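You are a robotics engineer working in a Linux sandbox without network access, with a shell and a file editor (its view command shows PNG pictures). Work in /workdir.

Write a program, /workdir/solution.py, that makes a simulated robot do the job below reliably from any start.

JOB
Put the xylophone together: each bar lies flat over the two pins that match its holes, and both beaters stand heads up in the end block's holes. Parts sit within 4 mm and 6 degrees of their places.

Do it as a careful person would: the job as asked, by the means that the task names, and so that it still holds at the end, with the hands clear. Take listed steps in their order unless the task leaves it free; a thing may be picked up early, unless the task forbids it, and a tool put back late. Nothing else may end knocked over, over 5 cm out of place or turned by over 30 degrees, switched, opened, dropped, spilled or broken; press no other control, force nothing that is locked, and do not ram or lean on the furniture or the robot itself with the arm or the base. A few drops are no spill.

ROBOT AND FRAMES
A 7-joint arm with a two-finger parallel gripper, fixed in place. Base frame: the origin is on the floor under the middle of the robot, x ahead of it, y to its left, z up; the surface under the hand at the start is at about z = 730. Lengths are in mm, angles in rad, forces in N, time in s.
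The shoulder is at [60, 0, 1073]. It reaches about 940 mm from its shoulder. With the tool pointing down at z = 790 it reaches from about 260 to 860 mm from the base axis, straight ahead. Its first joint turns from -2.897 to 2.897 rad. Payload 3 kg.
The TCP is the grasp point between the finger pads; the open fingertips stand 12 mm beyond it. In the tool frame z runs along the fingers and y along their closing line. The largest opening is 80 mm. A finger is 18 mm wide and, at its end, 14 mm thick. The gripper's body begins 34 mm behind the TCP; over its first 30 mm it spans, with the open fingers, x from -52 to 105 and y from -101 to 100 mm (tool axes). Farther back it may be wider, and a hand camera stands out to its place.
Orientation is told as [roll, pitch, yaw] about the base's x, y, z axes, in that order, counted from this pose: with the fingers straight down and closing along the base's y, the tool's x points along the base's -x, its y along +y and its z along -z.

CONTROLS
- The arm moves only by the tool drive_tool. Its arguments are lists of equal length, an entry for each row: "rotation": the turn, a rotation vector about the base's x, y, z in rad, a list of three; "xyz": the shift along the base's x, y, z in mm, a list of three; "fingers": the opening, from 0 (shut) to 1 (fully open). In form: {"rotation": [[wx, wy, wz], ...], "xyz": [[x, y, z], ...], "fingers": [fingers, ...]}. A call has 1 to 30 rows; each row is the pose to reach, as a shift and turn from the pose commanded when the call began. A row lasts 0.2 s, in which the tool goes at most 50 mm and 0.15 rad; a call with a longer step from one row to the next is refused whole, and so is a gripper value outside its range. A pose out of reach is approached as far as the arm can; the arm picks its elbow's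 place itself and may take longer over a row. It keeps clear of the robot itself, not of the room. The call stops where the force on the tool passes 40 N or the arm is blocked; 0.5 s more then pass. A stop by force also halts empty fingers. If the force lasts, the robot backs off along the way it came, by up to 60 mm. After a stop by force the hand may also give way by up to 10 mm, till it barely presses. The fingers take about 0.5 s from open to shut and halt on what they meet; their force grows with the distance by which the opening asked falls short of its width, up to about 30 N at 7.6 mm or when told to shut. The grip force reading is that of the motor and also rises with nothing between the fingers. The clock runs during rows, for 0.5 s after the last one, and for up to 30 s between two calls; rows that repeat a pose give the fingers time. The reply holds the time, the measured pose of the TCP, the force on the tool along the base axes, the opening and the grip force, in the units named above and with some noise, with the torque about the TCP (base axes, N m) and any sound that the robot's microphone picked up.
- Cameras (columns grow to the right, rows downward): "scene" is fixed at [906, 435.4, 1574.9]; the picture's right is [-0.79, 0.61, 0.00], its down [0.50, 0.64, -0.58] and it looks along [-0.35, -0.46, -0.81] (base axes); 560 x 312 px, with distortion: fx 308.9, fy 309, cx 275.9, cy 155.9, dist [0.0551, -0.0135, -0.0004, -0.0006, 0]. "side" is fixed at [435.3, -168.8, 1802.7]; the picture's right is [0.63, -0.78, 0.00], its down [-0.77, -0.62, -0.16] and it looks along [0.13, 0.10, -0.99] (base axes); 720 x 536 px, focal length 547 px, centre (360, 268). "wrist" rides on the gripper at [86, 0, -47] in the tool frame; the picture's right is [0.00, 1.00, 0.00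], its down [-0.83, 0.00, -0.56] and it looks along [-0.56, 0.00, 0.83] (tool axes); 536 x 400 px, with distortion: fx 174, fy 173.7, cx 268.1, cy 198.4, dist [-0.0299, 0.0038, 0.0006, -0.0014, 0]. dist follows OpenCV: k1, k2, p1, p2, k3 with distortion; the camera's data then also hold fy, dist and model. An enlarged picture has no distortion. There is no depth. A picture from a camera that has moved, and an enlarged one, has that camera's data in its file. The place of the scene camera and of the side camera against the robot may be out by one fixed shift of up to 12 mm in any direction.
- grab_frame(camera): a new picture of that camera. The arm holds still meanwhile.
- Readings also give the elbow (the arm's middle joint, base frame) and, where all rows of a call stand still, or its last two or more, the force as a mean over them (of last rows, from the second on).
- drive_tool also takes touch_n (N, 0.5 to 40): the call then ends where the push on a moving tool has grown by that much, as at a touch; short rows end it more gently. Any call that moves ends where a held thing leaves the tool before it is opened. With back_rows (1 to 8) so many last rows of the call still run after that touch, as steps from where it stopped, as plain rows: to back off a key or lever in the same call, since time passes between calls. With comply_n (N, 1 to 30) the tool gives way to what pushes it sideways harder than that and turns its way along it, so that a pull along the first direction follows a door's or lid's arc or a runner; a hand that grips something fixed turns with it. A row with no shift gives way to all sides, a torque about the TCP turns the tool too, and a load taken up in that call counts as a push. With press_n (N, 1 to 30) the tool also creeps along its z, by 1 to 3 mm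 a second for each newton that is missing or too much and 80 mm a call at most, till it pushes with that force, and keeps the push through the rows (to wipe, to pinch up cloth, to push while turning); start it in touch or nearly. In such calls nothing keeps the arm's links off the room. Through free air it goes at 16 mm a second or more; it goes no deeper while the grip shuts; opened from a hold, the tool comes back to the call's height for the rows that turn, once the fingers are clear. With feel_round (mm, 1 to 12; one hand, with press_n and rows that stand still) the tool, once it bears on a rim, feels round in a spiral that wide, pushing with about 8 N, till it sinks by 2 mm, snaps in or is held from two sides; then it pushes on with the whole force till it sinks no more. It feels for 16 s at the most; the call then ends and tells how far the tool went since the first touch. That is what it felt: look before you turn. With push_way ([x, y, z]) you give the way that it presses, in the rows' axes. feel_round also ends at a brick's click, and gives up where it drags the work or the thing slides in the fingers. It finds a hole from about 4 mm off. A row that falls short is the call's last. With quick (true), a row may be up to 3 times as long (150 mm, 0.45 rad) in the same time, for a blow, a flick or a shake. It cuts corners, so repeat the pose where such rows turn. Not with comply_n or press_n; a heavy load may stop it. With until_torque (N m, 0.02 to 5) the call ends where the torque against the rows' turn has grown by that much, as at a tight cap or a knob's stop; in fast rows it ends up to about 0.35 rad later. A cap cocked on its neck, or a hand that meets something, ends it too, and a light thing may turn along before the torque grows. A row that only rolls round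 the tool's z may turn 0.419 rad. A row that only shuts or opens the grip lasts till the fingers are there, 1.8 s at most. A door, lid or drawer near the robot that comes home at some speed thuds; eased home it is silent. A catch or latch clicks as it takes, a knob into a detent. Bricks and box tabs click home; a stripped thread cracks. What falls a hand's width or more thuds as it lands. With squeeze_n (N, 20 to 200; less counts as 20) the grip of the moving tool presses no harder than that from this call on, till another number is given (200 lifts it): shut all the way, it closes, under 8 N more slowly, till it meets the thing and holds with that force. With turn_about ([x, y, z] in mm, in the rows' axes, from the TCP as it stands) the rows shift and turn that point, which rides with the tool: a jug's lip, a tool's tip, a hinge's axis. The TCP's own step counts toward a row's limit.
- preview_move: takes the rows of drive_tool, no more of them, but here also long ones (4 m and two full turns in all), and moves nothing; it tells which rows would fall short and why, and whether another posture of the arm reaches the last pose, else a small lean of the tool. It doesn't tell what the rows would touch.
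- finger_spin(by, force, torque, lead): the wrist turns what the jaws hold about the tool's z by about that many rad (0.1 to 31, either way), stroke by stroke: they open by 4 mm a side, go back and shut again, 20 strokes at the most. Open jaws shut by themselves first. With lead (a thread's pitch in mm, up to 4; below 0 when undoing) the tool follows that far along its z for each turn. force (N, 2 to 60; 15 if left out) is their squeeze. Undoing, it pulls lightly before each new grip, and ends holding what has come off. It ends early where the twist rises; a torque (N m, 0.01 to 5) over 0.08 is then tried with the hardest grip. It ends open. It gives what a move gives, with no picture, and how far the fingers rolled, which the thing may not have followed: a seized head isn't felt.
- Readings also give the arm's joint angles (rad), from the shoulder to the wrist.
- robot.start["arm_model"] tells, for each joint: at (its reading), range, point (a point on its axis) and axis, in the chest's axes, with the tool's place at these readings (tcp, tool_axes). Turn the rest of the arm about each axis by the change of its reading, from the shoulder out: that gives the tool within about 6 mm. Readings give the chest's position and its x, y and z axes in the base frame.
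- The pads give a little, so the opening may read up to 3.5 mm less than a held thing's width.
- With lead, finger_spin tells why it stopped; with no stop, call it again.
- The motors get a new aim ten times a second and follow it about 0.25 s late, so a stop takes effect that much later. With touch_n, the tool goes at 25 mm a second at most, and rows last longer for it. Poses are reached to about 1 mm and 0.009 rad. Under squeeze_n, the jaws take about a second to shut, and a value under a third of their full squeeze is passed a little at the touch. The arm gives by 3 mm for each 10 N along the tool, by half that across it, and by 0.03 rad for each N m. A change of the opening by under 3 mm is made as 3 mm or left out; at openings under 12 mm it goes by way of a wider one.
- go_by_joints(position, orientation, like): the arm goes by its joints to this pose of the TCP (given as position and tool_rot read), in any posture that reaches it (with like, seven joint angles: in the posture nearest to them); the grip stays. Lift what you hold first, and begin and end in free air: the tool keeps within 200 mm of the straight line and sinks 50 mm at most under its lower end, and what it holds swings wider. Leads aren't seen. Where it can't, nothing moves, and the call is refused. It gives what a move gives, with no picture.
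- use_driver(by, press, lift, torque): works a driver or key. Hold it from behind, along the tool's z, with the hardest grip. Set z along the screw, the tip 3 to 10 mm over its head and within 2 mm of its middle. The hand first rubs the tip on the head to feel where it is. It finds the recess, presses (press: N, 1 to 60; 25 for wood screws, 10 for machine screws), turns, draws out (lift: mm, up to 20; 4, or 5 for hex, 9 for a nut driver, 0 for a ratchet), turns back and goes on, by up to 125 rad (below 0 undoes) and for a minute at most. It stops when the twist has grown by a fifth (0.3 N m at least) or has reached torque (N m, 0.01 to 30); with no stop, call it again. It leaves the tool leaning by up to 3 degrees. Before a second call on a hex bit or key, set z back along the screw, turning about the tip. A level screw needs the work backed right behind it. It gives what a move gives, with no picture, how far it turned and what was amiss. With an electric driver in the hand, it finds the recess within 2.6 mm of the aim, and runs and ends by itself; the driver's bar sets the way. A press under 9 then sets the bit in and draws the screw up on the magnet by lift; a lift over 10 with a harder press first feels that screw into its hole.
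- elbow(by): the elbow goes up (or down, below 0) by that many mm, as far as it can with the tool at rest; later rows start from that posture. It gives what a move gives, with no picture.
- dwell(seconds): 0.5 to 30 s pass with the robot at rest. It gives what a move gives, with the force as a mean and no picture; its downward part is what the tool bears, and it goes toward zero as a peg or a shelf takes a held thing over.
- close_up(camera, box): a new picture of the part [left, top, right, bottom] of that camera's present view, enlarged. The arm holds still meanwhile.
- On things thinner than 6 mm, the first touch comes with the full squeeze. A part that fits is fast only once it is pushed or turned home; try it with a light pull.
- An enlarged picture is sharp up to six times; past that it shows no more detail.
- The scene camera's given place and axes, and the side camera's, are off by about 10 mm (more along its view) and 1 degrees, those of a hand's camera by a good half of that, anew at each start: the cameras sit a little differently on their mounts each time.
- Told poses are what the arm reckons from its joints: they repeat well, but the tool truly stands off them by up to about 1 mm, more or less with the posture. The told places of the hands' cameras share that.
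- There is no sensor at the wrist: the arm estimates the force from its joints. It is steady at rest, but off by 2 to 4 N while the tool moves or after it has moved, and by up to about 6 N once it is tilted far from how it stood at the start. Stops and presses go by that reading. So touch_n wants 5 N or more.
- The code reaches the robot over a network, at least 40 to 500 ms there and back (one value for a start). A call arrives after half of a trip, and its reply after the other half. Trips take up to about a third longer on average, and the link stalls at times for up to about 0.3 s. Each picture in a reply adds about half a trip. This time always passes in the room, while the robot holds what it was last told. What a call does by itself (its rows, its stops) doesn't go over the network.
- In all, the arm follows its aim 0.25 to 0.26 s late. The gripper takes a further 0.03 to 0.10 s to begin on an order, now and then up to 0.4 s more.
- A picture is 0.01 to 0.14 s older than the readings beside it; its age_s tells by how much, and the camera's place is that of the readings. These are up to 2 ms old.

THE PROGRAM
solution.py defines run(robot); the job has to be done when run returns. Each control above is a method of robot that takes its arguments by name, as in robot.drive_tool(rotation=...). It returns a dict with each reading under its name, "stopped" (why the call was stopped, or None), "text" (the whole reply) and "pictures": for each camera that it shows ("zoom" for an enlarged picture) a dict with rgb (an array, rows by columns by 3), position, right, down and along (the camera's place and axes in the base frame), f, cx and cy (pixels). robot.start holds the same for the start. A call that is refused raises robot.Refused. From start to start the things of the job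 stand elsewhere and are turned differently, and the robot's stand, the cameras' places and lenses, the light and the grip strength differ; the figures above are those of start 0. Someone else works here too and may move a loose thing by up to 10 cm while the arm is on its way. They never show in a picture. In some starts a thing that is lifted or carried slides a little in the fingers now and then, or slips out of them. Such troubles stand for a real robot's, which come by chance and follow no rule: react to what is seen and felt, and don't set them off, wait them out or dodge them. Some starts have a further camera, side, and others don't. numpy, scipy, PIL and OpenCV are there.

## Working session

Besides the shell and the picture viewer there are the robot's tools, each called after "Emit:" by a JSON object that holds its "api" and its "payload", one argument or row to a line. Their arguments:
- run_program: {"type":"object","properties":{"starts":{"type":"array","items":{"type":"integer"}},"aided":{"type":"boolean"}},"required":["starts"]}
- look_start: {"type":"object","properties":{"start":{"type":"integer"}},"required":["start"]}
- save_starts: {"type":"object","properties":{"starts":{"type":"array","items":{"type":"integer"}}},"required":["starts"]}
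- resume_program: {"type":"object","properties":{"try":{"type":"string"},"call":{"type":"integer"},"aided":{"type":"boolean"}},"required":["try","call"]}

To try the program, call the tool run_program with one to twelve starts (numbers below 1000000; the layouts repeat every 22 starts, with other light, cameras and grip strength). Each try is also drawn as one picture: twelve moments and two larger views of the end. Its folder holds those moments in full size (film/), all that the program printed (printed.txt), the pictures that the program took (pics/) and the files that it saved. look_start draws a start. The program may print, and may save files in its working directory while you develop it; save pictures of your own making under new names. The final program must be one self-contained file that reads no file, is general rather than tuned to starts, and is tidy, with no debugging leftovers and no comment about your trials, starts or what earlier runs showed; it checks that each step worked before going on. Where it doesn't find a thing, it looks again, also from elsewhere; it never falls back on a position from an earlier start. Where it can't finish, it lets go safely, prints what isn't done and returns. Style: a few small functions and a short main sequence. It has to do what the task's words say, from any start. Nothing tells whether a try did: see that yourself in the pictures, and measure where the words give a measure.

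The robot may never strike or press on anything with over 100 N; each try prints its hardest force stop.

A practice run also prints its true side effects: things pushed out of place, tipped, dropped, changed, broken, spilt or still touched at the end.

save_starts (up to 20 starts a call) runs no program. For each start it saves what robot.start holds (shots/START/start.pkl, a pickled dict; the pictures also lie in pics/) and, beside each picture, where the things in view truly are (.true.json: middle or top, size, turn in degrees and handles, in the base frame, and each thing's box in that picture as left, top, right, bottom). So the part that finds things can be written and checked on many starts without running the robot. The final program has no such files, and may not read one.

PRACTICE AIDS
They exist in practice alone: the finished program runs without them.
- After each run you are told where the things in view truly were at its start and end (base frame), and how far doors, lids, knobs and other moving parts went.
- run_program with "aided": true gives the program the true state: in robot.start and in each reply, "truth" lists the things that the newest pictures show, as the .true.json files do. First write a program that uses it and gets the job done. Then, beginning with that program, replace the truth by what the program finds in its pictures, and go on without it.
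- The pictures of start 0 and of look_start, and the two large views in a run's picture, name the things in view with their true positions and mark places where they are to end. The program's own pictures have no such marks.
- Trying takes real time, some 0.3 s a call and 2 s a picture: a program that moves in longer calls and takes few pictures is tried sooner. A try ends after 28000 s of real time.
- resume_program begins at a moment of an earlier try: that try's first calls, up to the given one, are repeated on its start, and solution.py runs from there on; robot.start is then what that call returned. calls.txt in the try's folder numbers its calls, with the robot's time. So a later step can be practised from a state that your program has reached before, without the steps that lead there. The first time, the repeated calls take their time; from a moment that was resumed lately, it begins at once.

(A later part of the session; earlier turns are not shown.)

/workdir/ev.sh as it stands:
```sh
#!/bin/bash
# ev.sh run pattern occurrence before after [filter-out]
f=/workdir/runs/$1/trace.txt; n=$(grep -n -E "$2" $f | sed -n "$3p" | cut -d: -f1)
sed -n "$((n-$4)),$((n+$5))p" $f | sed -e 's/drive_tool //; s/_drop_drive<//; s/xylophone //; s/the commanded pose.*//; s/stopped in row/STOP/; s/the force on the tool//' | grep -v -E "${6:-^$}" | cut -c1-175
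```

Emit:
{"api": "run_program", "payload": {
  "starts": [37,39,40,41,42,50,73,119]
}}

```text
start 37: the program ran to its end; ended at 436 s after 244 calls; force stops 0; side effects: none; picture: runs/026_start37/film.png
truly, at the start (base frame, mm): red xylophone bar middle [547.0, 215.0, 755.0], turned -90.0 degrees; orange xylophone bar middle [612.0, -375.0, 755.0], turned -90.0 degrees; yellow xylophone bar middle [677.0, 215.0, 755.0], turned -90.0 degrees; green xylophone bar middle [482.0, -375.0, 755.0], turned -90.0 degrees; teal xylophone bar middle [677.0, -375.0, 755.0], turned -90.0 degrees; blue xylophone bar middle [482.0, 215.0, 755.0], turned -90.0 degrees; purple xylophone bar middle [547.0, -375.0, 755.0], turned -90.0 degrees; pink xylophone bar middle [612.0, 215.0, 755.0], turned -90.0 degrees; xylophone beater middle [743.0, 205.0, 762.0], turned 0.0 degrees; xylophone beater middle [743.0, -365.0, 762.0], turned 180.0 degrees; xylophone frame middle [627.0, -80.0, 774.0], turned -90.0 degrees; plywood board middle [607.0, -80.0, 746.0], turned -90.0 degrees
truly, at the end (base frame, mm): red xylophone bar middle [628.0, 57.0, 788.0], turned 180.0 degrees; orange xylophone bar middle [628.0, 20.0, 788.0], turned 0.0 degrees; yellow xylophone bar middle [627.0, -17.0, 788.0], turned -180.0 degrees; green xylophone bar middle [628.0, -53.0, 788.0], turned 0.0 degrees; teal xylophone bar middle [627.0, -90.0, 788.0], turned 0.0 degrees; blue xylophone bar middle [627.0, -128.0, 788.0], turned -180.0 degrees; purple xylophone bar middle [627.0, -165.0, 788.0], turned 0.0 degrees; pink xylophone bar middle [628.0, -202.0, 788.0], turned -180.0 degrees; xylophone beater middle [656.0, -238.0, 830.0], turned -112.0 degrees;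 xylophone beater middle [600.0, -237.0, 830.0], turned 43.0 degrees; xylophone frame middle [627.0, -80.0, 774.0], turned -90.0 degrees; plywood board middle [607.0, -80.0, 746.0], turned -90.0 degrees
truly, parts that move: top right linen drawer slides from 0 (shut) to 304 (open) mm: 0 at the start, 0 to 0 on the way, 0 at the end
the xylophone is together

start 39: the program ran to its end; ended at 524 s after 250 calls; force stops 0; side effects: none; picture: runs/026_start39/film.png
truly, at the start (base frame, mm): red xylophone bar middle [597.0, 265.0, 755.0], turned -90.0 degrees; orange xylophone bar middle [662.0, -325.0, 755.0], turned -90.0 degrees; yellow xylophone bar middle [727.0, 265.0, 755.0], turned -90.0 degrees; green xylophone bar middle [532.0, -325.0, 755.0], turned -90.0 degrees; teal xylophone bar middle [727.0, -325.0, 755.0], turned -90.0 degrees; blue xylophone bar middle [532.0, 265.0, 755.0], turned -90.0 degrees; purple xylophone bar middle [597.0, -325.0, 755.0], turned -90.0 degrees; pink xylophone bar middle [662.0, 265.0, 755.0], turned -90.0 degrees; xylophone beater middle [793.0, 255.0, 762.0], turned 0.0 degrees; xylophone beater middle [793.0, -315.0, 762.0], turned 180.0 degrees
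truly, at the end (base frame, mm): red xylophone bar middle [678.0, 107.0, 788.0], turned 180.0 degrees; orange xylophone bar middle [678.0, 72.0, 788.0], turned 0.0 degrees; yellow xylophone bar middle [677.0, 33.0, 788.0], turned -180.0 degrees; green xylophone bar middle [677.0, -4.0, 788.0], turned 0.0 degrees; teal xylophone bar middle [677.0, -40.0, 788.0], turned 0.0 degrees; blue xylophone bar middle [677.0, -77.0, 788.0], turned 180.0 degrees; purple xylophone bar middle [677.0, -114.0, 788.0], turned 0.0 degrees; pink xylophone bar middle [678.0, -151.0, 788.0], turned -180.0 degrees; xylophone beater middle [706.0, -187.0, 830.0], turned -112.0 degrees; xylophone beater middle [648.0, -186.0, 830.0], turned 34.0 degrees; xylophone frame middle [677.0, -30.0, 774.0], turned -90.0 degrees; plywood board middle [657.0, -30.0, 746.0], turned -90.0 degrees
truly, parts that move: top right linen drawer slides from 0 (shut) to 304 (open) mm: 0 at the start, 0 to 0 on the way, 0 at the end
purple bar: stopped in row 4: the held thing left the tool; the commanded pose is now the measured one
yellow bar: stopped in row 6: the held thing left the tool; the commanded pose is now the measured one
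the xylophone is together

start 40: the program ran to its end; ended at 431 s after 207 calls; force stops 0; side effects: none; picture: runs/026_start40/film.png
truly, at the start (base frame, mm): red xylophone bar middle [597.0, 315.0, 755.0], turned -90.0 degrees; orange xylophone bar middle [662.0, -275.0, 755.0], turned -90.0 degrees; yellow xylophone bar middle [727.0, 315.0, 755.0], turned -90.0 degrees; green xylophone bar middle [532.0, -275.0, 755.0], turned -90.0 degrees; teal xylophone bar middle [727.0, -275.0, 755.0], turned -90.0 degrees; blue xylophone bar middle [532.0, 315.0, 755.0], turned -90.0 degrees; purple xylophone bar middle [597.0, -275.0, 755.0], turned -90.0 degrees; pink xylophone bar middle [662.0, 315.0, 755.0], turned -90.0 degrees; xylophone beater middle [793.0, 305.0, 762.0], turned 0.0 degrees; xylophone beater middle [793.0, -265.0, 762.0], turned 180.0 degrees; xylophone frame middle [677.0, 20.0, 774.0], turned -90.0 degrees; plywood board middle [657.0, 20.0, 746.0], turned -90.0 degrees
truly, at the end (base frame, mm): red xylophone bar middle [678.0, 157.0, 788.0], turned 180.0 degrees; orange xylophone bar middle [677.0, 120.0, 788.0], turned 0.0 degrees; yellow xylophone bar middle [677.0, 83.0, 788.0], turned 180.0 degrees; green xylophone bar middle [677.0, 47.0, 788.0], turned 0.0 degrees; teal xylophone bar middle [677.0, 9.0, 788.0], turned 0.0 degrees; blue xylophone bar middle [677.0, -28.0, 788.0], turned 180.0 degrees; purple xylophone bar middle [677.0, -64.0, 788.0], turned 0.0 degrees; pink xylophone bar middle [677.0, -100.0, 788.0], turned 180.0 degrees; xylophone beater middle [650.0, -135.0, 830.0], turned -105.0 degrees; xylophone beater middle [708.0, -138.0, 830.0], turned 42.0 degrees; xylophone frame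 middle [677.0, 20.0, 774.0], turned -90.0 degrees; plywood board middle [657.0, 20.0, 746.0], turned -90.0 degrees; red t-shirt middle [969.0, -267.0, 761.0], its own corners (two of the hem, then the upper outer ends) [[946.0, -296.0, 731.0], [954.0, -233.0, 731.0], [945.0, -180.0, 731.0], [1007.0, -306.0, 731.0]], the middle of its top edge [981.0, -246.0, 788.0], 20% lying open; folded blue t-shirt middle [963.0, -514.0, 761.0], turned -89.0 degrees; folded yellow t-shirt middle [965.0, -519.0, 740.0], turned -91.0 degrees
truly, parts that move: top right linen drawer slides from 0 (shut) to 304 (open) mm: 0 at the start, 0 to 0 on the way, 0 at the end
the xylophone is together

start 41: the program ran to its end; ended at 410 s after 200 calls; force stops 0; side effects: none; picture: runs/026_start41/film.png
truly, at the start (base frame, mm): red xylophone bar middle [547.0, 315.0, 755.0], turned -90.0 degrees; orange xylophone bar middle [612.0, -275.0, 755.0], turned -90.0 degrees; yellow xylophone bar middle [677.0, 315.0, 755.0], turned -90.0 degrees; green xylophone bar middle [482.0, -275.0, 755.0], turned -90.0 degrees; teal xylophone bar middle [677.0, -275.0, 755.0], turned -90.0 degrees; blue xylophone bar middle [482.0, 315.0, 755.0], turned -90.0 degrees; purple xylophone bar middle [547.0, -275.0, 755.0], turned -90.0 degrees; pink xylophone bar middle [612.0, 315.0, 755.0], turned -90.0 degrees; xylophone beater middle [743.0, 305.0, 762.0], turned 0.0 degrees; xylophone beater middle [743.0, -265.0, 762.0], turned 180.0 degrees; xylophone frame middle [627.0, 20.0, 774.0], turned -90.0 degrees; plywood board middle [607.0, 20.0, 746.0], turned -90.0 degrees
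truly, at the end (base frame, mm): red xylophone bar middle [627.0, 157.0, 788.0], turned -180.0 degrees; orange xylophone bar middle [627.0, 120.0, 788.0], turned 0.0 degrees; yellow xylophone bar middle [627.0, 83.0, 788.0], turned -180.0 degrees; green xylophone bar middle [628.0, 46.0, 788.0], turned 0.0 degrees; teal xylophone bar middle [627.0, 9.0, 788.0], turned 0.0 degrees; blue xylophone bar middle [626.0, -28.0, 788.0], turned 180.0 degrees; purple xylophone bar middle [627.0, -64.0, 788.0], turned 0.0 degrees; pink xylophone bar middle [628.0, -102.0, 788.0], turned 180.0 degrees; xylophone beater middle [597.0, -138.0, 830.0], turned -113.0 degrees; xylophone beater middle [655.0, -138.0, 830.0], turned 43.0 degrees; xylophone frame middle [627.0, 20.0, 774.0], turned -90.0 degrees; plywood board middle [607.0, 20.0, 746.0], turned -90.0 degrees
truly, parts that move: top right linen drawer slides from 0 (shut) to 304 (open) mm: 0 at the start, 0 to 0 on the way, 0 at the end
the xylophone is together

start 42: the program ran to its end; ended at 389 s after 201 calls; force stops 0; side effects: none; picture: runs/026_start42/film.png
truly, at the start (base frame, mm): red xylophone bar middle [597.0, 265.0, 755.0], turned -90.0 degrees; orange xylophone bar middle [662.0, -325.0, 755.0], turned -90.0 degrees; yellow xylophone bar middle [727.0, 265.0, 755.0], turned -90.0 degrees; green xylophone bar middle [532.0, -325.0, 755.0], turned -90.0 degrees; teal xylophone bar middle [727.0, -325.0, 755.0], turned -90.0 degrees; blue xylophone bar middle [532.0, 265.0, 755.0], turned -90.0 degrees; purple xylophone bar middle [597.0, -325.0, 755.0], turned -90.0 degrees; pink xylophone bar middle [662.0, 265.0, 755.0], turned -90.0 degrees; xylophone beater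 middle [793.0, 255.0, 762.0], turned 0.0 degrees; xylophone beater middle [793.0, -315.0, 762.0], turned 180.0 degrees; xylophone frame middle [677.0, -30.0, 774.0], turned -90.0 degrees; plywood board middle [657.0, -30.0, 746.0], turned -90.0 degrees
truly, at the end (base frame, mm): red xylophone bar middle [677.0, 107.0, 788.0], turned 180.0 degrees; orange xylophone bar middle [677.0, 70.0, 788.0], turned 0.0 degrees; yellow xylophone bar middle [677.0, 33.0, 788.0], turned -180.0 degrees; green xylophone bar middle [677.0, -3.0, 788.0], turned 0.0 degrees; teal xylophone bar middle [677.0, -40.0, 788.0], turned 0.0 degrees; blue xylophone bar middle [676.0, -78.0, 788.0], turned 180.0 degrees; purple xylophone bar middle [677.0, -115.0, 788.0], turned 0.0 degrees; pink xylophone bar middle [678.0, -152.0, 788.0], turned 180.0 degrees; xylophone beater middle [705.0, -186.0, 830.0], turned -112.0 degrees; xylophone beater middle [651.0, -189.0, 830.0], turned 37.0 degrees; xylophone frame middle [677.0, -30.0, 774.0], turned -90.0 degrees; plywood board middle [657.0, -30.0, 746.0], turned -90.0 degrees
truly, parts that move: top right linen drawer slides from 0 (shut) to 304 (open) mm: 0 at the start, 0 to 0 on the way, 0 at the end
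the xylophone is together

start 50: the program ran to its end; ended at 625 s after 274 calls; force stops 0; side effects: none; picture: runs/026_start50/film.png
truly, at the start (base frame, mm): red xylophone bar middle [270.0, 645.0, 755.0], turned -45.0 degrees; orange xylophone bar middle [733.0, 274.0, 755.0], turned -45.0 degrees; yellow xylophone bar middle [362.0, 737.0, 755.0], turned -45.0 degrees; green xylophone bar middle [641.0, 182.0, 755.0], turned -45.0 degrees; teal xylophone bar middle [779.0, 320.0, 755.0], turned -45.0 degrees; blue xylophone bar middle [224.0, 599.0, 755.0], turned -45.0 degrees; purple xylophone bar middle [687.0, 228.0, 755.0], turned -45.0 degrees; pink xylophone bar middle [316.0, 691.0, 755.0], turned -45.0 degrees; xylophone beater middle [415.0, 776.0, 762.0], turned 45.0 degrees; xylophone beater middle [818.0, 374.0, 762.0], turned -135.0 degrees; xylophone frame middle [535.0, 493.0, 774.0], turned -45.0 degrees; plywood board middle [521.0, 479.0, 746.0], turned -45.0 degrees
truly, at the end (base frame, mm): red xylophone bar middle [461.0, 580.0, 788.0], turned -137.0 degrees; orange xylophone bar middle [486.0, 554.0, 788.0], turned 44.0 degrees; yellow xylophone bar middle [512.0, 526.0, 788.0], turned -137.0 degrees; green xylophone bar middle [537.0, 499.0, 788.0], turned 44.0 degrees; teal xylophone bar middle [562.0, 472.0, 788.0], turned 44.0 degrees; blue xylophone bar middle [589.0, 445.0, 788.0], turned -137.0 degrees; purple xylophone bar middle [614.0, 418.0, 788.0], turned 43.0 degrees; pink xylophone bar middle [639.0, 392.0, 788.0], turned -137.0 degrees; xylophone beater middle [645.0, 348.0, 830.0], turned -5.0 degrees; xylophone beater middle [685.0, 383.0, 830.0], turned 64.0 degrees; xylophone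 frame middle [555.0, 480.0, 774.0], turned -47.0 degrees; plywood board middle [541.0, 466.0, 746.0], turned -47.0 degrees; red t-shirt middle [945.0, 497.0, 761.0], its own corners (two of the hem, then the upper outer ends) [[949.0, 460.0, 731.0], [909.0, 510.0, 731.0], [866.0, 542.0, 731.0], [999.0, 496.0, 731.0]], the middle of its top edge [938.0, 521.0, 788.0], 20% lying open; folded blue t-shirt middle [1088.0, 330.0, 761.0], turned -45.0 degrees
truly, parts that move: top right linen drawer slides from 0 (shut) to 304 (open) mm: 0 at the start, 0 to 0 on the way, 0 at the end
beater: it lay too near to something
the xylophone is together

start 73: the program ran to its end; ended at 478 s after 207 calls; force stops 0; side effects: none; picture: runs/026_start73/film.png
truly, at the start (base frame, mm): red xylophone bar middle [270.0, 645.0, 755.0], turned -45.0 degrees; orange xylophone bar middle [733.0, 274.0, 755.0], turned -45.0 degrees; yellow xylophone bar middle [362.0, 737.0, 755.0], turned -45.0 degrees; green xylophone bar middle [641.0, 182.0, 755.0], turned -45.0 degrees; teal xylophone bar middle [779.0, 320.0, 755.0], turned -45.0 degrees; blue xylophone bar middle [224.0, 599.0, 755.0], turned -45.0 degrees; purple xylophone bar middle [687.0, 228.0, 755.0], turned -45.0 degrees; pink xylophone bar middle [316.0, 691.0, 755.0], turned -45.0 degrees; xylophone beater middle [415.0, 776.0, 762.0], turned 45.0 degrees; xylophone beater middle [818.0, 374.0, 762.0], turned -135.0 degrees
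truly, at the end (base frame, mm): red xylophone bar middle [438.0, 590.0, 788.0], turned -135.0 degrees; orange xylophone bar middle [464.0, 564.0, 788.0], turned 45.0 degrees; yellow xylophone bar middle [490.0, 538.0, 788.0], turned -135.0 degrees; green xylophone bar middle [516.0, 512.0, 788.0], turned 45.0 degrees; teal xylophone bar middle [542.0, 486.0, 788.0], turned 45.0 degrees; blue xylophone bar middle [568.0, 459.0, 788.0], turned -134.0 degrees; purple xylophone bar middle [595.0, 433.0, 788.0], turned 45.0 degrees; pink xylophone bar middle [621.0, 407.0, 788.0], turned -135.0 degrees; xylophone beater middle [626.0, 360.0, 830.0], turned -39.0 degrees; xylophone beater middle [669.0, 402.0, 830.0], turned 64.0 degrees; xylophone frame middle [535.0, 493.0, 774.0], turned -45.0 degrees; plywood board middle [521.0, 479.0, 746.0], turned -45.0 degrees; red t-shirt middle [945.0, 497.0, 761.0], its own corners (two of the hem, then the upper outer ends) [[949.0, 460.0, 731.0], [909.0, 510.0, 731.0], [866.0, 542.0, 731.0], [999.0, 496.0, 731.0]], the middle of its top edge [938.0, 521.0, 788.0], 20% lying open; folded blue t-shirt middle [1113.0, 312.0, 761.0], turned -43.0 degrees; folded yellow t-shirt middle [1119.0, 311.0, 740.0], turned -44.0 degrees
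truly, parts that move: top right linen drawer slides from 0 (shut) to 304 (open) mm: 0 at the start, 0 to 0 on the way, 0 at the end
the xylophone is together

start 119: the program ran to its end; ended at 521 s after 233 calls; force stops 0; side effects: none; picture: runs/026_start119/film.png
truly, at the start (base frame, mm): red xylophone bar middle [270.0, 645.0, 755.0], turned -45.0 degrees; orange xylophone bar middle [733.0, 274.0, 755.0], turned -45.0 degrees; yellow xylophone bar middle [362.0, 737.0, 755.0], turned -45.0 degrees; green xylophone bar middle [641.0, 182.0, 755.0], turned -45.0 degrees; teal xylophone bar middle [779.0, 320.0, 755.0], turned -45.0 degrees; blue xylophone bar middle [224.0, 599.0, 755.0], turned -45.0 degrees; purple xylophone bar middle [687.0, 228.0, 755.0], turned -45.0 degrees; pink xylophone bar middle [316.0, 691.0, 755.0], turned -45.0 degrees; xylophone beater middle [415.0, 776.0, 762.0], turned 45.0 degrees; xylophone beater middle [818.0, 374.0, 762.0], turned -135.0 degrees
truly, at the end (base frame, mm): red xylophone bar middle [438.0, 590.0, 788.0], turned -135.0 degrees; orange xylophone bar middle [465.0, 564.0, 788.0], turned 45.0 degrees; yellow xylophone bar middle [491.0, 538.0, 788.0], turned -135.0 degrees; green xylophone bar middle [517.0, 511.0, 788.0], turned 45.0 degrees; teal xylophone bar middle [543.0, 485.0, 788.0], turned 45.0 degrees; blue xylophone bar middle [569.0, 459.0, 788.0], turned -135.0 degrees; purple xylophone bar middle [595.0, 433.0, 788.0], turned 45.0 degrees; pink xylophone bar middle [621.0, 408.0, 788.0], turned -135.0 degrees; xylophone beater middle [627.0, 362.0, 830.0], turned -39.0 degrees; xylophone beater middle [666.0, 402.0, 830.0], turned 63.0 degrees; xylophone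 frame middle [535.0, 493.0, 774.0], turned -45.0 degrees; plywood board middle [521.0, 479.0, 746.0], turned -45.0 degrees; red t-shirt middle [945.0, 497.0, 761.0], its own corners (two of the hem, then the upper outer ends) [[949.0, 460.0, 731.0], [909.0, 510.0, 731.0], [866.0, 542.0, 731.0], [999.0, 496.0, 731.0]], the middle of its top edge [938.0, 521.0, 788.0], 20% lying open; brick board middle [558.0, 502.0, 596.0], turned -45.0 degrees
truly, parts that move: top right linen drawer slides from 0 (shut) to 304 (open) mm: 0 at the start, 0 to 0 on the way, 0 at the end
the xylophone is together
```

```bash
cd /workdir && ./ev.sh 026_start50 'too near' 1 26 60 'xxx'; grep -n -E 'FRAME|MOUNT|see_frame' runs/026_start50/trace.txt | cut -c1-150 | awk 'NR<5 || NR%4==0'
```

```text
158 move<travel<line_up 10 t 377.2 [655.9, 393.1, 909.6] [2.3, -0.3, 0.0] w 7.0 q [-0.2, 1.0, 0.6, 1.6, 1.3, 1.1, 0.7]  
159 look line_up<stand_beater<fit_part 798
160 look line_up<stand_beater<fit_part 161
    see_in_hand beater 0.91 [655.9 393.4 895.0 -11.2 89.8 -0.2] moved [-0.2 0.1 -0.8 0.2 0.1 -0.0] hand -14.6 0.1 0.2 0.2 0.1 -0.0
    look hole 1.00 [535.1 492.8 740.4 44.8 0.0 0.0] moved [0.1 0.8 0.0 -0.0 0.0 0.0] 
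161 move<travel<line_up 4 t 379.6 [655.2, 394.1, 881.9] [2.6, 0.7, -0.7] w 7.0 q [-0.2, 1.0, 0.6, 1.6, 1.2, 1.1, 0.7]  
162 look line_up<stand_beater<fit_part 798
163 look line_up<stand_beater<fit_part 161
    see_in_hand beater 0.94 [655.3 394.3 867.4 -13.5 89.8 -0.2] moved [0.0 -0.0 -0.1 0.0 -0.0 0.0] hand -14.5 0.1 0.2 0.2 0.1 -0.0
    look hole 1.00 [535.3 493.0 740.4 44.8 0.0 0.0] moved [0.3 -0.0 0.0 -0.0 0.0 0.0] 
164 move<stand_beater<fit_part 5 t 382.4 [666.4, 401.1, 882.2] [0.9, 0.8, -0.2] w 7.0 q [-0.1, 1.1, 0.6, 1.5, 1.2, 1.1, 0.7]  
165 move<sink_beater<stand_beater 3 t 383.9 [666.3, 400.9, 876.5] [3.2, 0.9, -0.9] w 7.0 q [-0.1, 1.1, 0.6, 1.5, 1.2, 1.1, 0.7]  
166 feel_to<sink_beater<stand_beater 20 t 388.7 [665.5, 401.2, 852.7] [3.6, 0.4, -0.8] w 7.0 q [-0.1, 1.1, 0.6, 1.5, 1.2, 1.1, 0.7]  
167 feel_to<sink_beater<stand_beater 12 t 391.6 [666.1, 401.3, 844.1] [1.9, 0.1, 0.7] w 7.0 q [-0.1, 1.2, 0.6, 1.4, 1.2, 1.1, 0.7] STOP 11:  changed by as much as was asked; t
168 grip<let_go<sink_beater 3 t 393.2 [666.1, 401.3, 844.0] [2.2, 0.2, 0.1] w 22.0 q [-0.1, 1.2, 0.6, 1.4, 1.2, 1.1, 0.7]  
169 back_off<sink_beater<stand_beater 5 t 395.1 [674.4, 351.1, 844.1] [3.4, 1.3, -2.0] w 22.0 q [-0.2, 1.1, 0.6, 1.5, 1.2, 1.2, 0.7]  
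170 dwell wait<sink_beater<stand_beater 0 t 398.8 [674.3, 351.4, 844.1] [3.4, 1.1, -2.0] w 22.0 q [-0.2, 1.1, 0.6, 1.5, 1.2, 1.2, 0.7]  
171 look see_in_seat<check<fit_part 329
    see_in_seat beater 0.94 [666.3 401.5 829.7 -72.9 87.0 -0.4] moved [0.1 0.0 1.8 -0.0 -1.6 -0.0] 
172 move<travel<draw_clear 20 t 405.7 [600.2, 471.3, 996.3] [1.9, 0.8, -0.2] w 0.0 q [-0.1, 0.7, 0.8, 1.8, 1.2, 0.7, -0.6]  
173 move<travel<draw_clear 20 t 410.5 [506.0, 621.2, 995.9] [2.6, 0.3, -1.0] w 0.0 q [0.4, 0.6, 0.6, 1.8, 0.6, 0.2, -1.7]  
174 move<travel<draw_clear 20 t 415.2 [412.6, 770.8, 996.4] [1.9, 1.1, -0.7] w 0.0 q [1.0, 0.8, 0.2, 1.2, -0.4, 0.6, -2.4]  
175 move<travel<draw_clear 8 t 417.6 [402.1, 786.0, 788.6] [1.2, 0.8, -0.4] w 0.0 q [1.1, 1.3, 0.1, 0.9, -0.5, 0.5, -2.5]  
176 feel_to<draw_clear<plan_grasp 14 t 419.8 [402.9, 786.1, 779.6] [1.4, 1.2, -0.9] w 0.0 q [1.1, 1.3, 0.1, 0.9, -0.5, 0.5, -2.5] STOP 7:  changed by as much as was asked; the
177 draw_clear<plan_grasp<hover_over 18 t 424.2 [463.3, 768.0, 767.6] [-5.6, 9.1, 4.6] w 0.0 q [1.0, 1.4, 0.2, 0.7, -0.5, 0.5, -2.6]  
178 move<draw_clear<plan_grasp 6 t 426.3 [467.6, 764.7, 802.2] [3.4, 0.2, -0.7] w 0.0 q [1.0, 1.3, 0.2, 0.9, -0.5, 0.5, -2.6]  
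!! beater: it lay too near to something
179 grip<recover<fit_part 3 t 428.0 [467.5, 764.7, 802.1] [3.3, 0.2, -0.6] w 14.0 q [1.0, 1.3, 0.2, 0.9, -0.5, 0.5, -2.6]  
180 back_off<recover<fit_part 5 t 429.8 [451.8, 745.7, 846.0] [2.6, 1.9, -1.3] w 14.0 q [1.0, 1.1, 0.2, 1.2, -0.5, 0.5, -2.6]  
181 dwell wait<recover<fit_part 0 t 432.7 [451.6, 746.0, 846.2] [2.7, 2.0, -1.2] w 14.0 q [1.0, 1.1, 0.2, 1.2, -0.5, 0.5, -2.6]  
182 move<travel<face 20 t 437.6 [409.4, 731.1, 930.7] [3.3, 1.2, 0.9] w 14.0 q [1.2, 0.9, -0.0, 1.2, -0.0, 0.8, -0.9]  
183 move<travel<face 14 t 441.2 [382.6, 722.2, 985.7] [1.9, 0.2, 1.1] w 14.0 q [1.3, 0.8, -0.2, 1.1, 0.2, 1.1, 0.3]  
184 look survey<find_again<fit_part 161
185 move<travel<face 7 t 453.6 [442.1, 738.3, 879.2] [1.8, -0.1, -0.8] w 14.0 q [1.2, 1.0, -0.2, 1.1, 0.2, 0.8, 0.2]  
186 look look_round<<genexpr><see_part 331
187 move<travel<face 16 t 463.1 [440.0, 729.5, 895.0] [1.2, 2.4, -1.1] w 14.0 q [1.3, 1.1, -0.4, 1.0, 0.4, 1.0, 1.5]  
188 look look_round<<genexpr><see_part 256
189 move<travel<face 20 t 468.4 [430.9, 739.1, 896.1] [2.1, -0.7, 0.3] w 14.0 q [1.1, 1.0, -0.1, 1.0, 0.1, 0.9, -0.6]  
190 move<travel<face 6 t 470.4 [429.2, 742.4, 897.5] [2.0, 0.9, -1.6] w 14.0 q [1.1, 1.0, -0.0, 1.0, 0.0, 0.9, -1.0]  
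191 look look_round<<genexpr><see_part 264
    ROUND beater True 0.69 445.8 763.2 760.5 132.9 0.2 -0.0
192 move<travel<pick_up 20 t 480.5 [437.3, 758.7, 851.0] [2.6, 1.7, 0.4] w 17.1 q [1.3, 1.2, -0.4, 1.0, 0.3, 0.7, 1.0]  
193 move<travel<pick_up 10 t 483.3 [440.2, 766.0, 829.8] [1.4, 1.8, 2.2] w 17.1 q [1.4, 1.3, -0.5, 0.9, 0.5, 0.6, 1.8]  
194 move<pick_up<fit_part 3 t 484.7 [432.0, 759.4, 787.0] [2.6, -0.1, 2.3] w 17.1 q [1.4, 1.3, -0.5, 1.0, 0.5, 0.6, 1.8]  
    GRASP -6.4 0.0 5.0 0.0 -0.0 -25.2 lean [0.31, 0.29, -0.9] open 17
195 feel_to<take_hold<take_hold 8 t 487.1 [440.5, 766.0, 764.7] [0.7, 0.9, 0.9] w 17.1 q [1.4, 1.4, -0.5, 0.8, 0.5, 0.6, 1.9]  
196 grip<take_hold<take_hold 3 t 488.7 [440.4, 766.3, 765.1] [2.7, 1.3, 1.8] w 6.3 q [1.4, 1.4, -0.5, 0.8, 0.5, 0.6, 1.9]  
    HOLD -6.4 0.0 5.0 0.0 -0.0 0.0
197 move<pick_up<fit_part 6 t 490.8 [439.2, 766.6, 815.1] [2.3, 0.3, 0.1] w 6.3 q [1.4, 1.3, -0.5, 0.9, 0.5, 0.6, 1.8]  
198 move<travel<stand_beater 12 t 493.9 [535.1, 492.9, 834.6] [2.4, -0.2, 0.3] w 6.6 q [1.3, 0.8, -0.5, 1.6, 0.5, 0.8, 1.3]  
199 move<travel<line_up 20 t 499.9 [608.7, 364.9, 932.0] [1.4, -0.1, -1.9] w 6.6 q [0.5, 0.6, -0.3, 1.9, 1.7, 1.5, 0.6]  
200 move<travel<line_up 4 t 501.5 [617.0, 350.4, 902.1] [2.7, 1.5, -1.9] w 6.6 q [0.4, 0.8, -0.2, 1.8, 1.7, 1.6, 0.6]  
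201 look line_up<stand_beater<fit_part 798
202 look line_up<stand_beater<fit_part 161
    see_in_hand beater 0.96 [616.5 354.2 895.5 -34.5 89.8 -0.2] moved [-0.2 0.2 -1.2 0.2 -0.2 0.0] hand -6.6 0.2 3.8 0.2 -0.2 0.0
    look hole 0.57 [535.9 490.0 740.4 44.8 0.0 0.0] moved [-1.7 -2.5 0.0 -0.0 0.0 0.0] 
203 move<travel<face 20 t 507.3 [568.9, 421.8, 976.5] [4.8, -1.1, -1.1] w 6.6 q [0.9, 0.4, -0.4, 1.9, 1.1, 0.9, 0.0]  
204 move<travel<face 17 t 511.5 [528.6, 480.1, 972.3] [2.1, 1.8, 0.8] w 6.6 q [1.1, 0.5, -0.4, 1.7, 0.2, 1.0, -0.1]  
205 look find_frame_again<line_up<stand_beater 161
    see_frame frame 0.21 [538.1 495.5 740.4 43.4 0.0 0.0] moved [3.7 -0.2 0.0 -1.5 0.0 0.0] 
    spot frame 0.94 [556.3 478.4 740.4 43.3 0.0 0.0]
206 move<travel<line_up 20 t 518.1 [589.1, 396.8, 976.5] [2.2, 2.2, -0.5] w 6.6 q [0.8, 0.4, -0.3, 1.9, 1.3, 1.0, 0.1]  
207 move<travel<line_up 17 t 522.4 [633.9, 334.3, 902.4] [2.3, -0.7, -0.8] w 6.6 q [0.4, 0.8, -0.2, 1.8, 1.7, 1.6, 0.6]  
208 look line_up<stand_beater<fit_part 798
209 look line_up<stand_beater<fit_part 161
    see_in_hand beater 0.93 [633.5 338.1 893.5 -36.2 89.9 -0.1] moved [-2.4 -0.0 0.0 0.0 0.1 -0.0] hand -8.9 0.2 3.8 0.2 -0.1 0.0
    look hole 1.00 [555.7 478.8 740.4 43.3 0.0 0.0] moved [-0.2 0.7 0.0 -0.0 0.0 0.0] 
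210 move<travel<line_up 4 t 524.8 [633.8, 334.9, 876.1] [0.9, 0.3, 0.1] w 6.6 q [0.4, 0.8, -0.2, 1.7, 1.7, 1.6, 0.6]  
211 look line_up<stand_beater<fit_part 801
212 look line_up<stand_beater<fit_part 161
    see_in_hand beater 0.96 [633.4 338.7 867.2 -46.3 89.9 -0.1] moved [0.0 -0.0 -0.0 0.0 -0.1 0.0] hand -8.9 0.1 3.8 0.2 -0.2 0.0
    look hole 1.00 [555.8 478.9 740.4 43.3 0.0 0.0] moved [0.2 0.0 0.0 -0.0 0.0 0.0] 
213 move<stand_beater<fit_part 5 t 527.6 [643.1, 341.7, 876.5] [1.6, 1.0, -0.9] w 6.6 q [0.4, 0.9, -0.2, 1.7, 1.8, 1.6, 0.6]  
214 move<sink_beater<stand_beater 3 t 529.1 [643.3, 341.8, 871.0] [2.3, 0.1, -0.3] w 6.6 q [0.4, 0.9, -0.2, 1.7, 1.8, 1.6, 0.6]  
215 feel_to<sink_beater<stand_beater 20 t 533.8 [643.5, 342.0, 846.9] [2.4, 0.2, -2.0] w 6.6 q [0.4, 0.9, -0.2, 1.6, 1.8, 1.6, 0.6]  
216 feel_to<sink_beater<stand_beater 12 t 537.0 [643.9, 342.0, 838.7] [2.8, -0.9, -0.1] w 6.6 q [0.4, 1.0, -0.2, 1.6, 1.8, 1.6, 0.6] STOP 12:  changed by as much as was asked;
217 grip<let_go<sink_beater 3 t 538.5 [643.9, 342.0, 838.7] [3.0, -0.9, -0.5] w 21.7 q [0.4, 1.0, -0.2, 1.6, 1.8, 1.6, 0.6]  
218 back_off<sink_beater<stand_beater 5 t 540.3 [650.8, 293.0, 838.7] [4.3, 1.2, -1.1] w 21.7 q [0.3, 1.0, -0.2, 1.6, 1.7, 1.7, 0.6]  
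219 dwell wait<sink_beater<stand_beater 0 t 544.1 [650.8, 293.2, 838.6] [4.3, 1.1, -1.1] w 21.7 q [0.3, 1.0, -0.2, 1.6, 1.7, 1.7, 0.6]  
220 look see_in_seat<check<fit_part 318
    see_in_seat beater 0.97 [645.6 349.2 829.6 -8.2 87.6 -2.3] moved [0.1 0.1 2.0 -0.0 -1.7 -0.0] 
221 move<travel<face 20 t 549.6 [598.7, 382.0, 937.3] [2.7, 0.3, -2.1] w 21.7 q [0.8, 0.5, -0.4, 1.9, 1.2, 0.9, -0.1]  
222 move<travel<face 18 t 554.1 [548.8, 466.2, 972.0] [2.3, -0.2, -1.0] w 21.7 q [1.2, 0.5, -0.5, 1.6, 0.3, 1.0, -0.2]  
223 look find_frame_again<inspect<<module> 161
    see_frame frame 0.84 [556.0 478.3 740.4 43.3 0.0 0.0] moved [-0.3 -0.6 0.0 -0.1 0.0 0.0] 
224 look see_in_seat<check<fit_part 642
    see_in_seat pink bar 0.95 [639.5 391.4 787.7 43.1 -0.1 -0.3] moved [-0.3 0.4 0.8 -0.1 -0.1 -0.3] 
31:    MOUNT [83.43, 4.03, -37.26] [-0.46437, -0.46766, 1.52262]
32:    FRAME 535.4 492.6 740.4 44.9 0.0 0.0 [0.74, 0.73, 0.87, 0.93, 0.89, 0.88, 0.79, 0.73]
79:    see_frame frame 0.91 [535.6 492.7 740.4 45.0 0.0 0.0] moved [0.2 -0.1 0.0 0.1 0.0 0.0] 
98:    see_frame frame 0.81 [535.9 492.9 740.4 44.9 0.0 0.0] moved [0.4 -0.1 0.0 -0.1 0.0 0.0] 
174:    see_frame frame 0.87 [535.4 492.9 740.4 44.9 0.0 0.0] moved [0.1 0.2 0.0 -0.1 0.0 0.0] 
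315:    see_frame frame 0.84 [556.0 478.3 740.4 43.3 0.0 0.0] moved [-0.3 -0.6 0.0 -0.1 0.0 0.0] 
384:    see_frame frame 0.84 [556.6 478.6 740.4 43.2 0.0 0.0] moved [0.6 -0.2 0.0 -0.1 0.0 0.0] 
```

View /workdir/runs/026_start50/film.png

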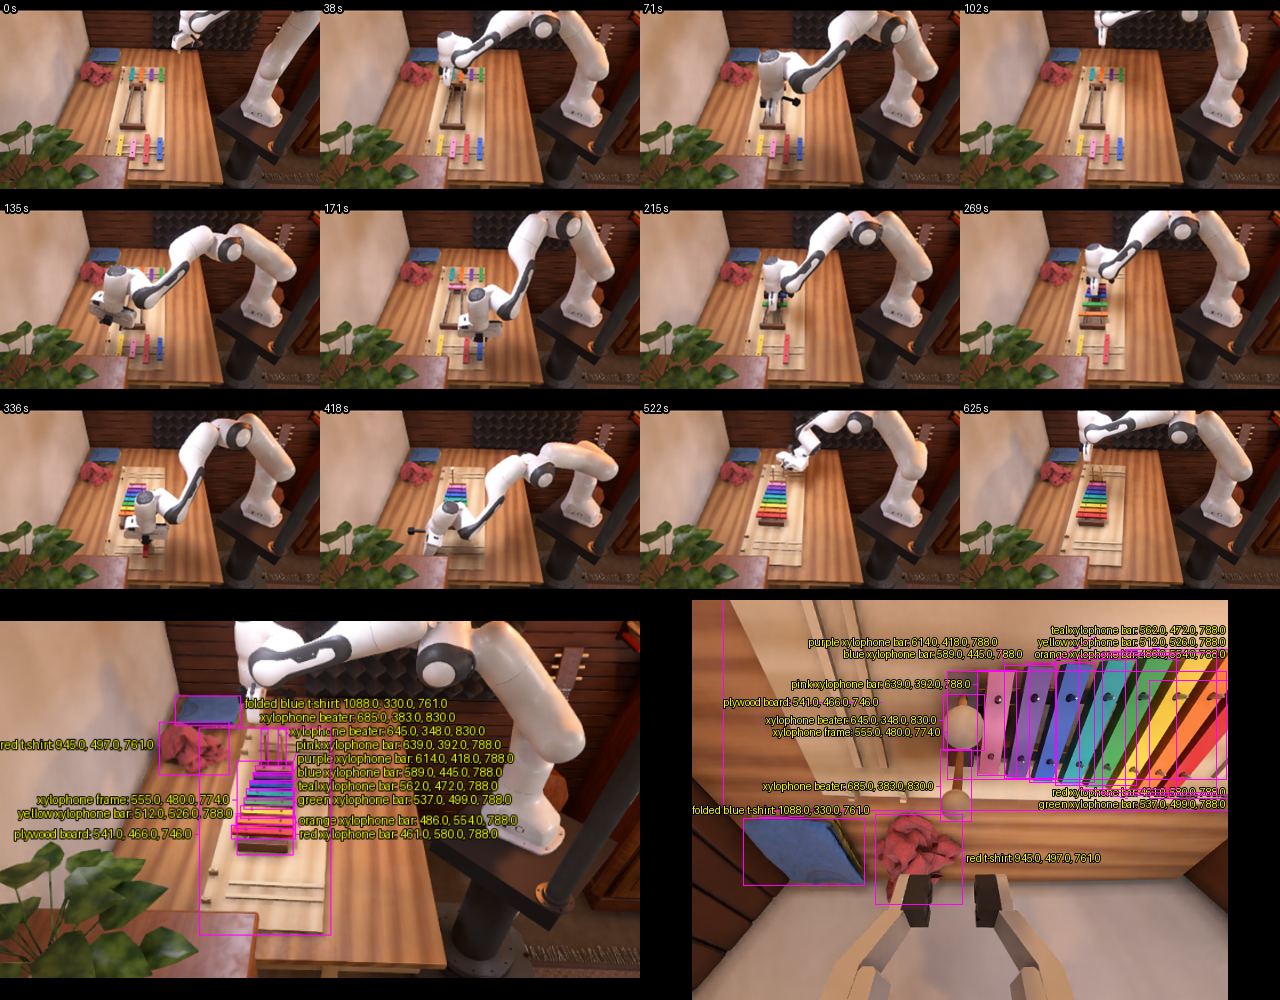

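```bash
cd /workdir && grep -n -E 'loose beater' runs/026_start50/trace.txt runs/026_start73/trace.txt runs/026_start119/trace.txt | cut -c1-190; grep -n -E 'GRASP' runs/026_start{50,73,119}/trace.txt | grep 'open 17' | cut -c1-150; cat dv.py; cat t20.py
```

```text
runs/026_start50/trace.txt:54:conf     loose beater 0.75 [818.5 372.3 761.7 -45.2 0.0 0.0] from [821.2 375.8 759.2 -44.8 0.0 0.0]
runs/026_start50/trace.txt:56:conf     loose beater 0.33 [587.6 351.4 840.0 -45.2 19.2 0.8] from [565.1 397.9 764.9 -39.9 0.0 0.0]
runs/026_start50/trace.txt:221:conf     loose beater 0.90 [818.4 372.5 761.2 -45.2 0.0 0.0] from [818.5 372.3 761.7 -45.2 0.0 0.0]
runs/026_start73/trace.txt:45:conf     loose beater 0.83 [414.4 776.8 762.7 135.0 0.0 0.0] from [425.8 796.7 736.9 134.7 0.0 0.0]
runs/026_start73/trace.txt:47:conf     loose beater 0.83 [414.4 776.8 762.7 135.0 0.0 0.0] from [425.8 796.7 736.9 134.7 0.0 0.0]
runs/026_start73/trace.txt:49:conf     loose beater 0.40 [369.7 769.2 797.8 93.0 -32.6 -6.3] from [406.1 778.9 744.1 117.6 0.0 0.0]
runs/026_start73/trace.txt:61:conf     loose beater 0.79 [817.8 373.2 762.4 -45.0 0.0 0.0] from [823.6 377.4 756.6 -45.9 0.0 0.0]
runs/026_start73/trace.txt:221:conf     loose beater 0.92 [818.6 372.6 761.8 -45.1 0.0 0.0] from [817.8 373.2 762.4 -45.0 0.0 0.0]
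runs/026_start73/trace.txt:253:conf     loose beater 0.94 [414.9 776.8 762.1 135.1 0.0 0.0] from [414.4 776.8 762.7 135.0 0.0 0.0]
runs/026_start119/trace.txt:45:conf     loose beater 0.71 [414.1 776.1 761.9 135.0 0.0 0.0] from [417.5 777.8 760.1 133.8 0.0 0.0]
runs/026_start119/trace.txt:57:conf     loose beater 0.75 [817.7 373.7 762.3 -45.2 0.0 0.0] from [820.8 377.1 758.9 -44.0 0.0 0.0]
runs/026_start119/trace.txt:213:conf     loose beater 0.87 [818.4 372.7 761.6 -45.0 0.0 0.0] from [817.7 373.7 762.3 -45.2 0.0 0.0]
runs/026_start119/trace.txt:245:conf     loose beater 0.97 [415.0 776.3 761.5 135.0 0.0 0.0] from [414.1 776.1 761.9 135.0 0.0 0.0]
runs/026_start50/trace.txt:223:    GRASP -14.4 0.0 1.0 -0.0 -0.0 22.9 lean [0.28, 0.27, -0.92] open 17
runs/026_start50/trace.txt:275:    GRASP -6.4 0.0 5.0 0.0 -0.0 -25.2 lean [0.31, 0.29, -0.9] open 17
runs/026_start73/trace.txt:223:    GRASP -14.4 0.0 1.0 0.0 -0.0 22.9 lean [0.28, 0.28, -0.92] open 17
runs/026_start73/trace.txt:255:    GRASP -6.4 0.0 5.0 -0.0 0.0 -25.2 lean [0.3, 0.3, -0.9] open 17
runs/026_start119/trace.txt:215:    GRASP -14.4 0.0 1.0 -0.0 -0.0 22.9 lean [0.28, 0.28, -0.92] open 17
runs/026_start119/trace.txt:247:    GRASP -6.4 0.0 5.0 0.0 0.0 -25.2 lean [0.3, 0.3, -0.9] open 17
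import sys,glob,json,pickle,time,numpy as np,cv2
exec(''.join(open(f).read() for f in sorted(glob.glob('/workdir/src/*.py'))))
np.set_printoptions(precision=2,suppress=True,linewidth=200)
def undist(p):
    p=dict(p)
    if 'dist' in p:
        K=np.array([[p['f'],0,p['cx']],[0,p['fy'],p['cy']],[0,0,1]]); K2=K.copy(); K2[1,1]=p['f']
        p['rgb']=cv2.undistort(p['rgb'],K,np.array(p['dist']),None,K2)
    return p
def desc(T): return np.r_[T[:3,3],np.degrees(heading(T[:3,0])),np.degrees(np.arcsin(np.clip(T[2,0],-1,1))),np.degrees(np.arcsin(np.clip(T[2,1],-1,1)))]
def draw(view,model,T,k=2,im=None):
    if im is None: im=cv2.resize(np.clip(view.rgb,0,255).astype(np.uint8),None,fx=k,fy=k,interpolation=cv2.INTER_CUBIC)
    rows,pl,ok=match(view,model,T,1.5)
    if len(rows):
        e=abs(misfit(rows,pl,inv(view.camera)@T))
        for uv,g in zip(view.pixels(apply(T,rows[:,:3])),ok&(e<.7)): cv2.circle(im,tuple(int(round((x+.5)*k-.5)) for x in uv),1,(0,255,0) if g else (255,0,255),-1)
    return im
def sheet(ims,cols,name='m.png'):
    h=max(i.shape[0] for i in ims); w=max(i.shape[1] for i in ims)
    M=np.zeros((h*((len(ims)+cols-1)//cols),w*cols,3),np.uint8)
    for i,im in enumerate(ims): M[i//cols*h:i//cols*h+im.shape[0],i%cols*w:i%cols*w+im.shape[1]]=im
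    cv2.imwrite(name,M[...,::-1])
FRAME=Frame(); BARL=[Bar(*b) for b in BARS]
import re
def loadrun(d):
    """views by call number, with .truth (name -> list of (centre,yaw,tilt)), .tag"""
    start,log=pickle.load(open(d+'/log.pkl','rb')); tr=open(d+'/trace.txt').read()
    mm=re.findall(r'MOUNT (\[.*?\]) (\[.*?\])',tr)
    H0=pose(start['position'],Rotation.from_euler('xyz',start['tool_rot']).as_matrix()@FINGERS_DOWN)
    m=pose(eval(mm[-1][0]),turn(eval(mm[-1][1]))) if mm else np.eye(4)
    ff=re.findall(r'FRAME (\S+) (\S+) (\S+) (\S+)',tr); F=None
    if ff: f=list(map(float,ff[-1])); F=pose(f[:3],turn(np.radians(f[3])*Z))
    tags=dict((int(a),b) for a,b in re.findall(r'^(\d+) look (\S+)',tr,re.M)); st=start; V={}
    class L(dict):
        def __missing__(s,n):
            st,r,k=V[n]; p=dict(r['pictures']['zoom']); p['rgb']=cv2.imdecode(p['rgb'],1)
            H=pose(st['position'],Rotation.from_euler('xyz',st['tool_rot']).as_matrix()@FINGERS_DOWN)
            v=View(p,H@m,H,[b.at(H) for b in hand_boxes(st['gripper_width'])]) if k['camera']=='wrist' else View(p,camera_pose(p))
            v.truth=r.get('truth'); v.tag=tags.get(n); v.raw=p['rgb']; s[n]=v; return v
    for i,(n,k,r) in enumerate(log,1):
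        if n=='close_up': V[i]=(st,r,k)
        elif 'position' in r: st=r
    return L(),tags,m,F
def trues(v,part):
    out=[]
    for t in v.truth or []:
        if t['name']==(part.name.replace(' bar',' xylophone bar') if isinstance(part,Bar) else 'xylophone beater'):
            out.append(pose(np.array(t['centre'])+[0,0,.3],turn(np.radians(t['yaw']+(0 if isinstance(part,Bar) else 90))*Z)))
    return out
from dv import *
class R: start=pickle.load(open('shots/0/start.pkl','rb'))
class Stop(Exception): pass
def bench(F,nfit):
    b=Bench(R); b.frame.where=pose([F[0],F[1],741.5],turn(np.radians(F[2])*Z))
    order=b.bars[::2]+b.bars[1::2]
    spots=[(x,y) for x in (-145,-80,-15,50) for y in (-295,295)]
    for p,(x,y) in zip(order,spots): p.where=b.frame.where@pose([x,y,13.6],turn(np.pi/2*Z))
    b.racks=[p.where for p in b.bars]
    for p in order[:nfit]: b.count_in(p)
    for p,s in zip(b.beaters,(1,-1)): p.where=b.frame.where@pose([116,s*285,20],turn(s*np.pi/2*Z))
    share_out_holes(b)
    def travel(g): raise Stop(g)
    b.travel=travel
    return b,order
def plan(b,p):
    t=time.time()
    for tier,ch in enumerate(GRASPS[type(p)]):
        c=choose(b,grasps(p,*ch),p)
        if c: return tier,c,time.time()-t
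    try: draw_clear(b,p)
    except Stop as e: return 2,(raised(e.args[0],-20),0),time.time()-t
    except Impasse: return 3,None,time.time()-t
if __name__=='__main__':
  for F in ([677,-130,0],[535,493,45]):
    b,order=bench(F,0)
    for p in order+b.beaters:
        tier,(h,o),t=plan(b,p); print(p.name,tier,'hold',desc(inv(h)@p.where),'roll',np.degrees(np.arcsin(h[2,1])).round(),o,round(t,2))
    p=order[0]
    for roll in (0,.3,.8,1.57,-.8):
      for pitch,sh in ((0,0),(.5,40)):
        b.held=p; b.hold=pose([sh,0,9],turn(pitch*Y)@np.diag([-1.,1,-1])@turn(roll*X)); b.arm.state=dict(b.arm.state,gripper_width=20)
        t=time.time()
        try: put_back(b)
        except Stop as e: h=raised(e.args[0],-25); print('  back',roll,pitch,desc(inv(b.frame.where)@h@b.hold),round(time.time()-t,2))
```

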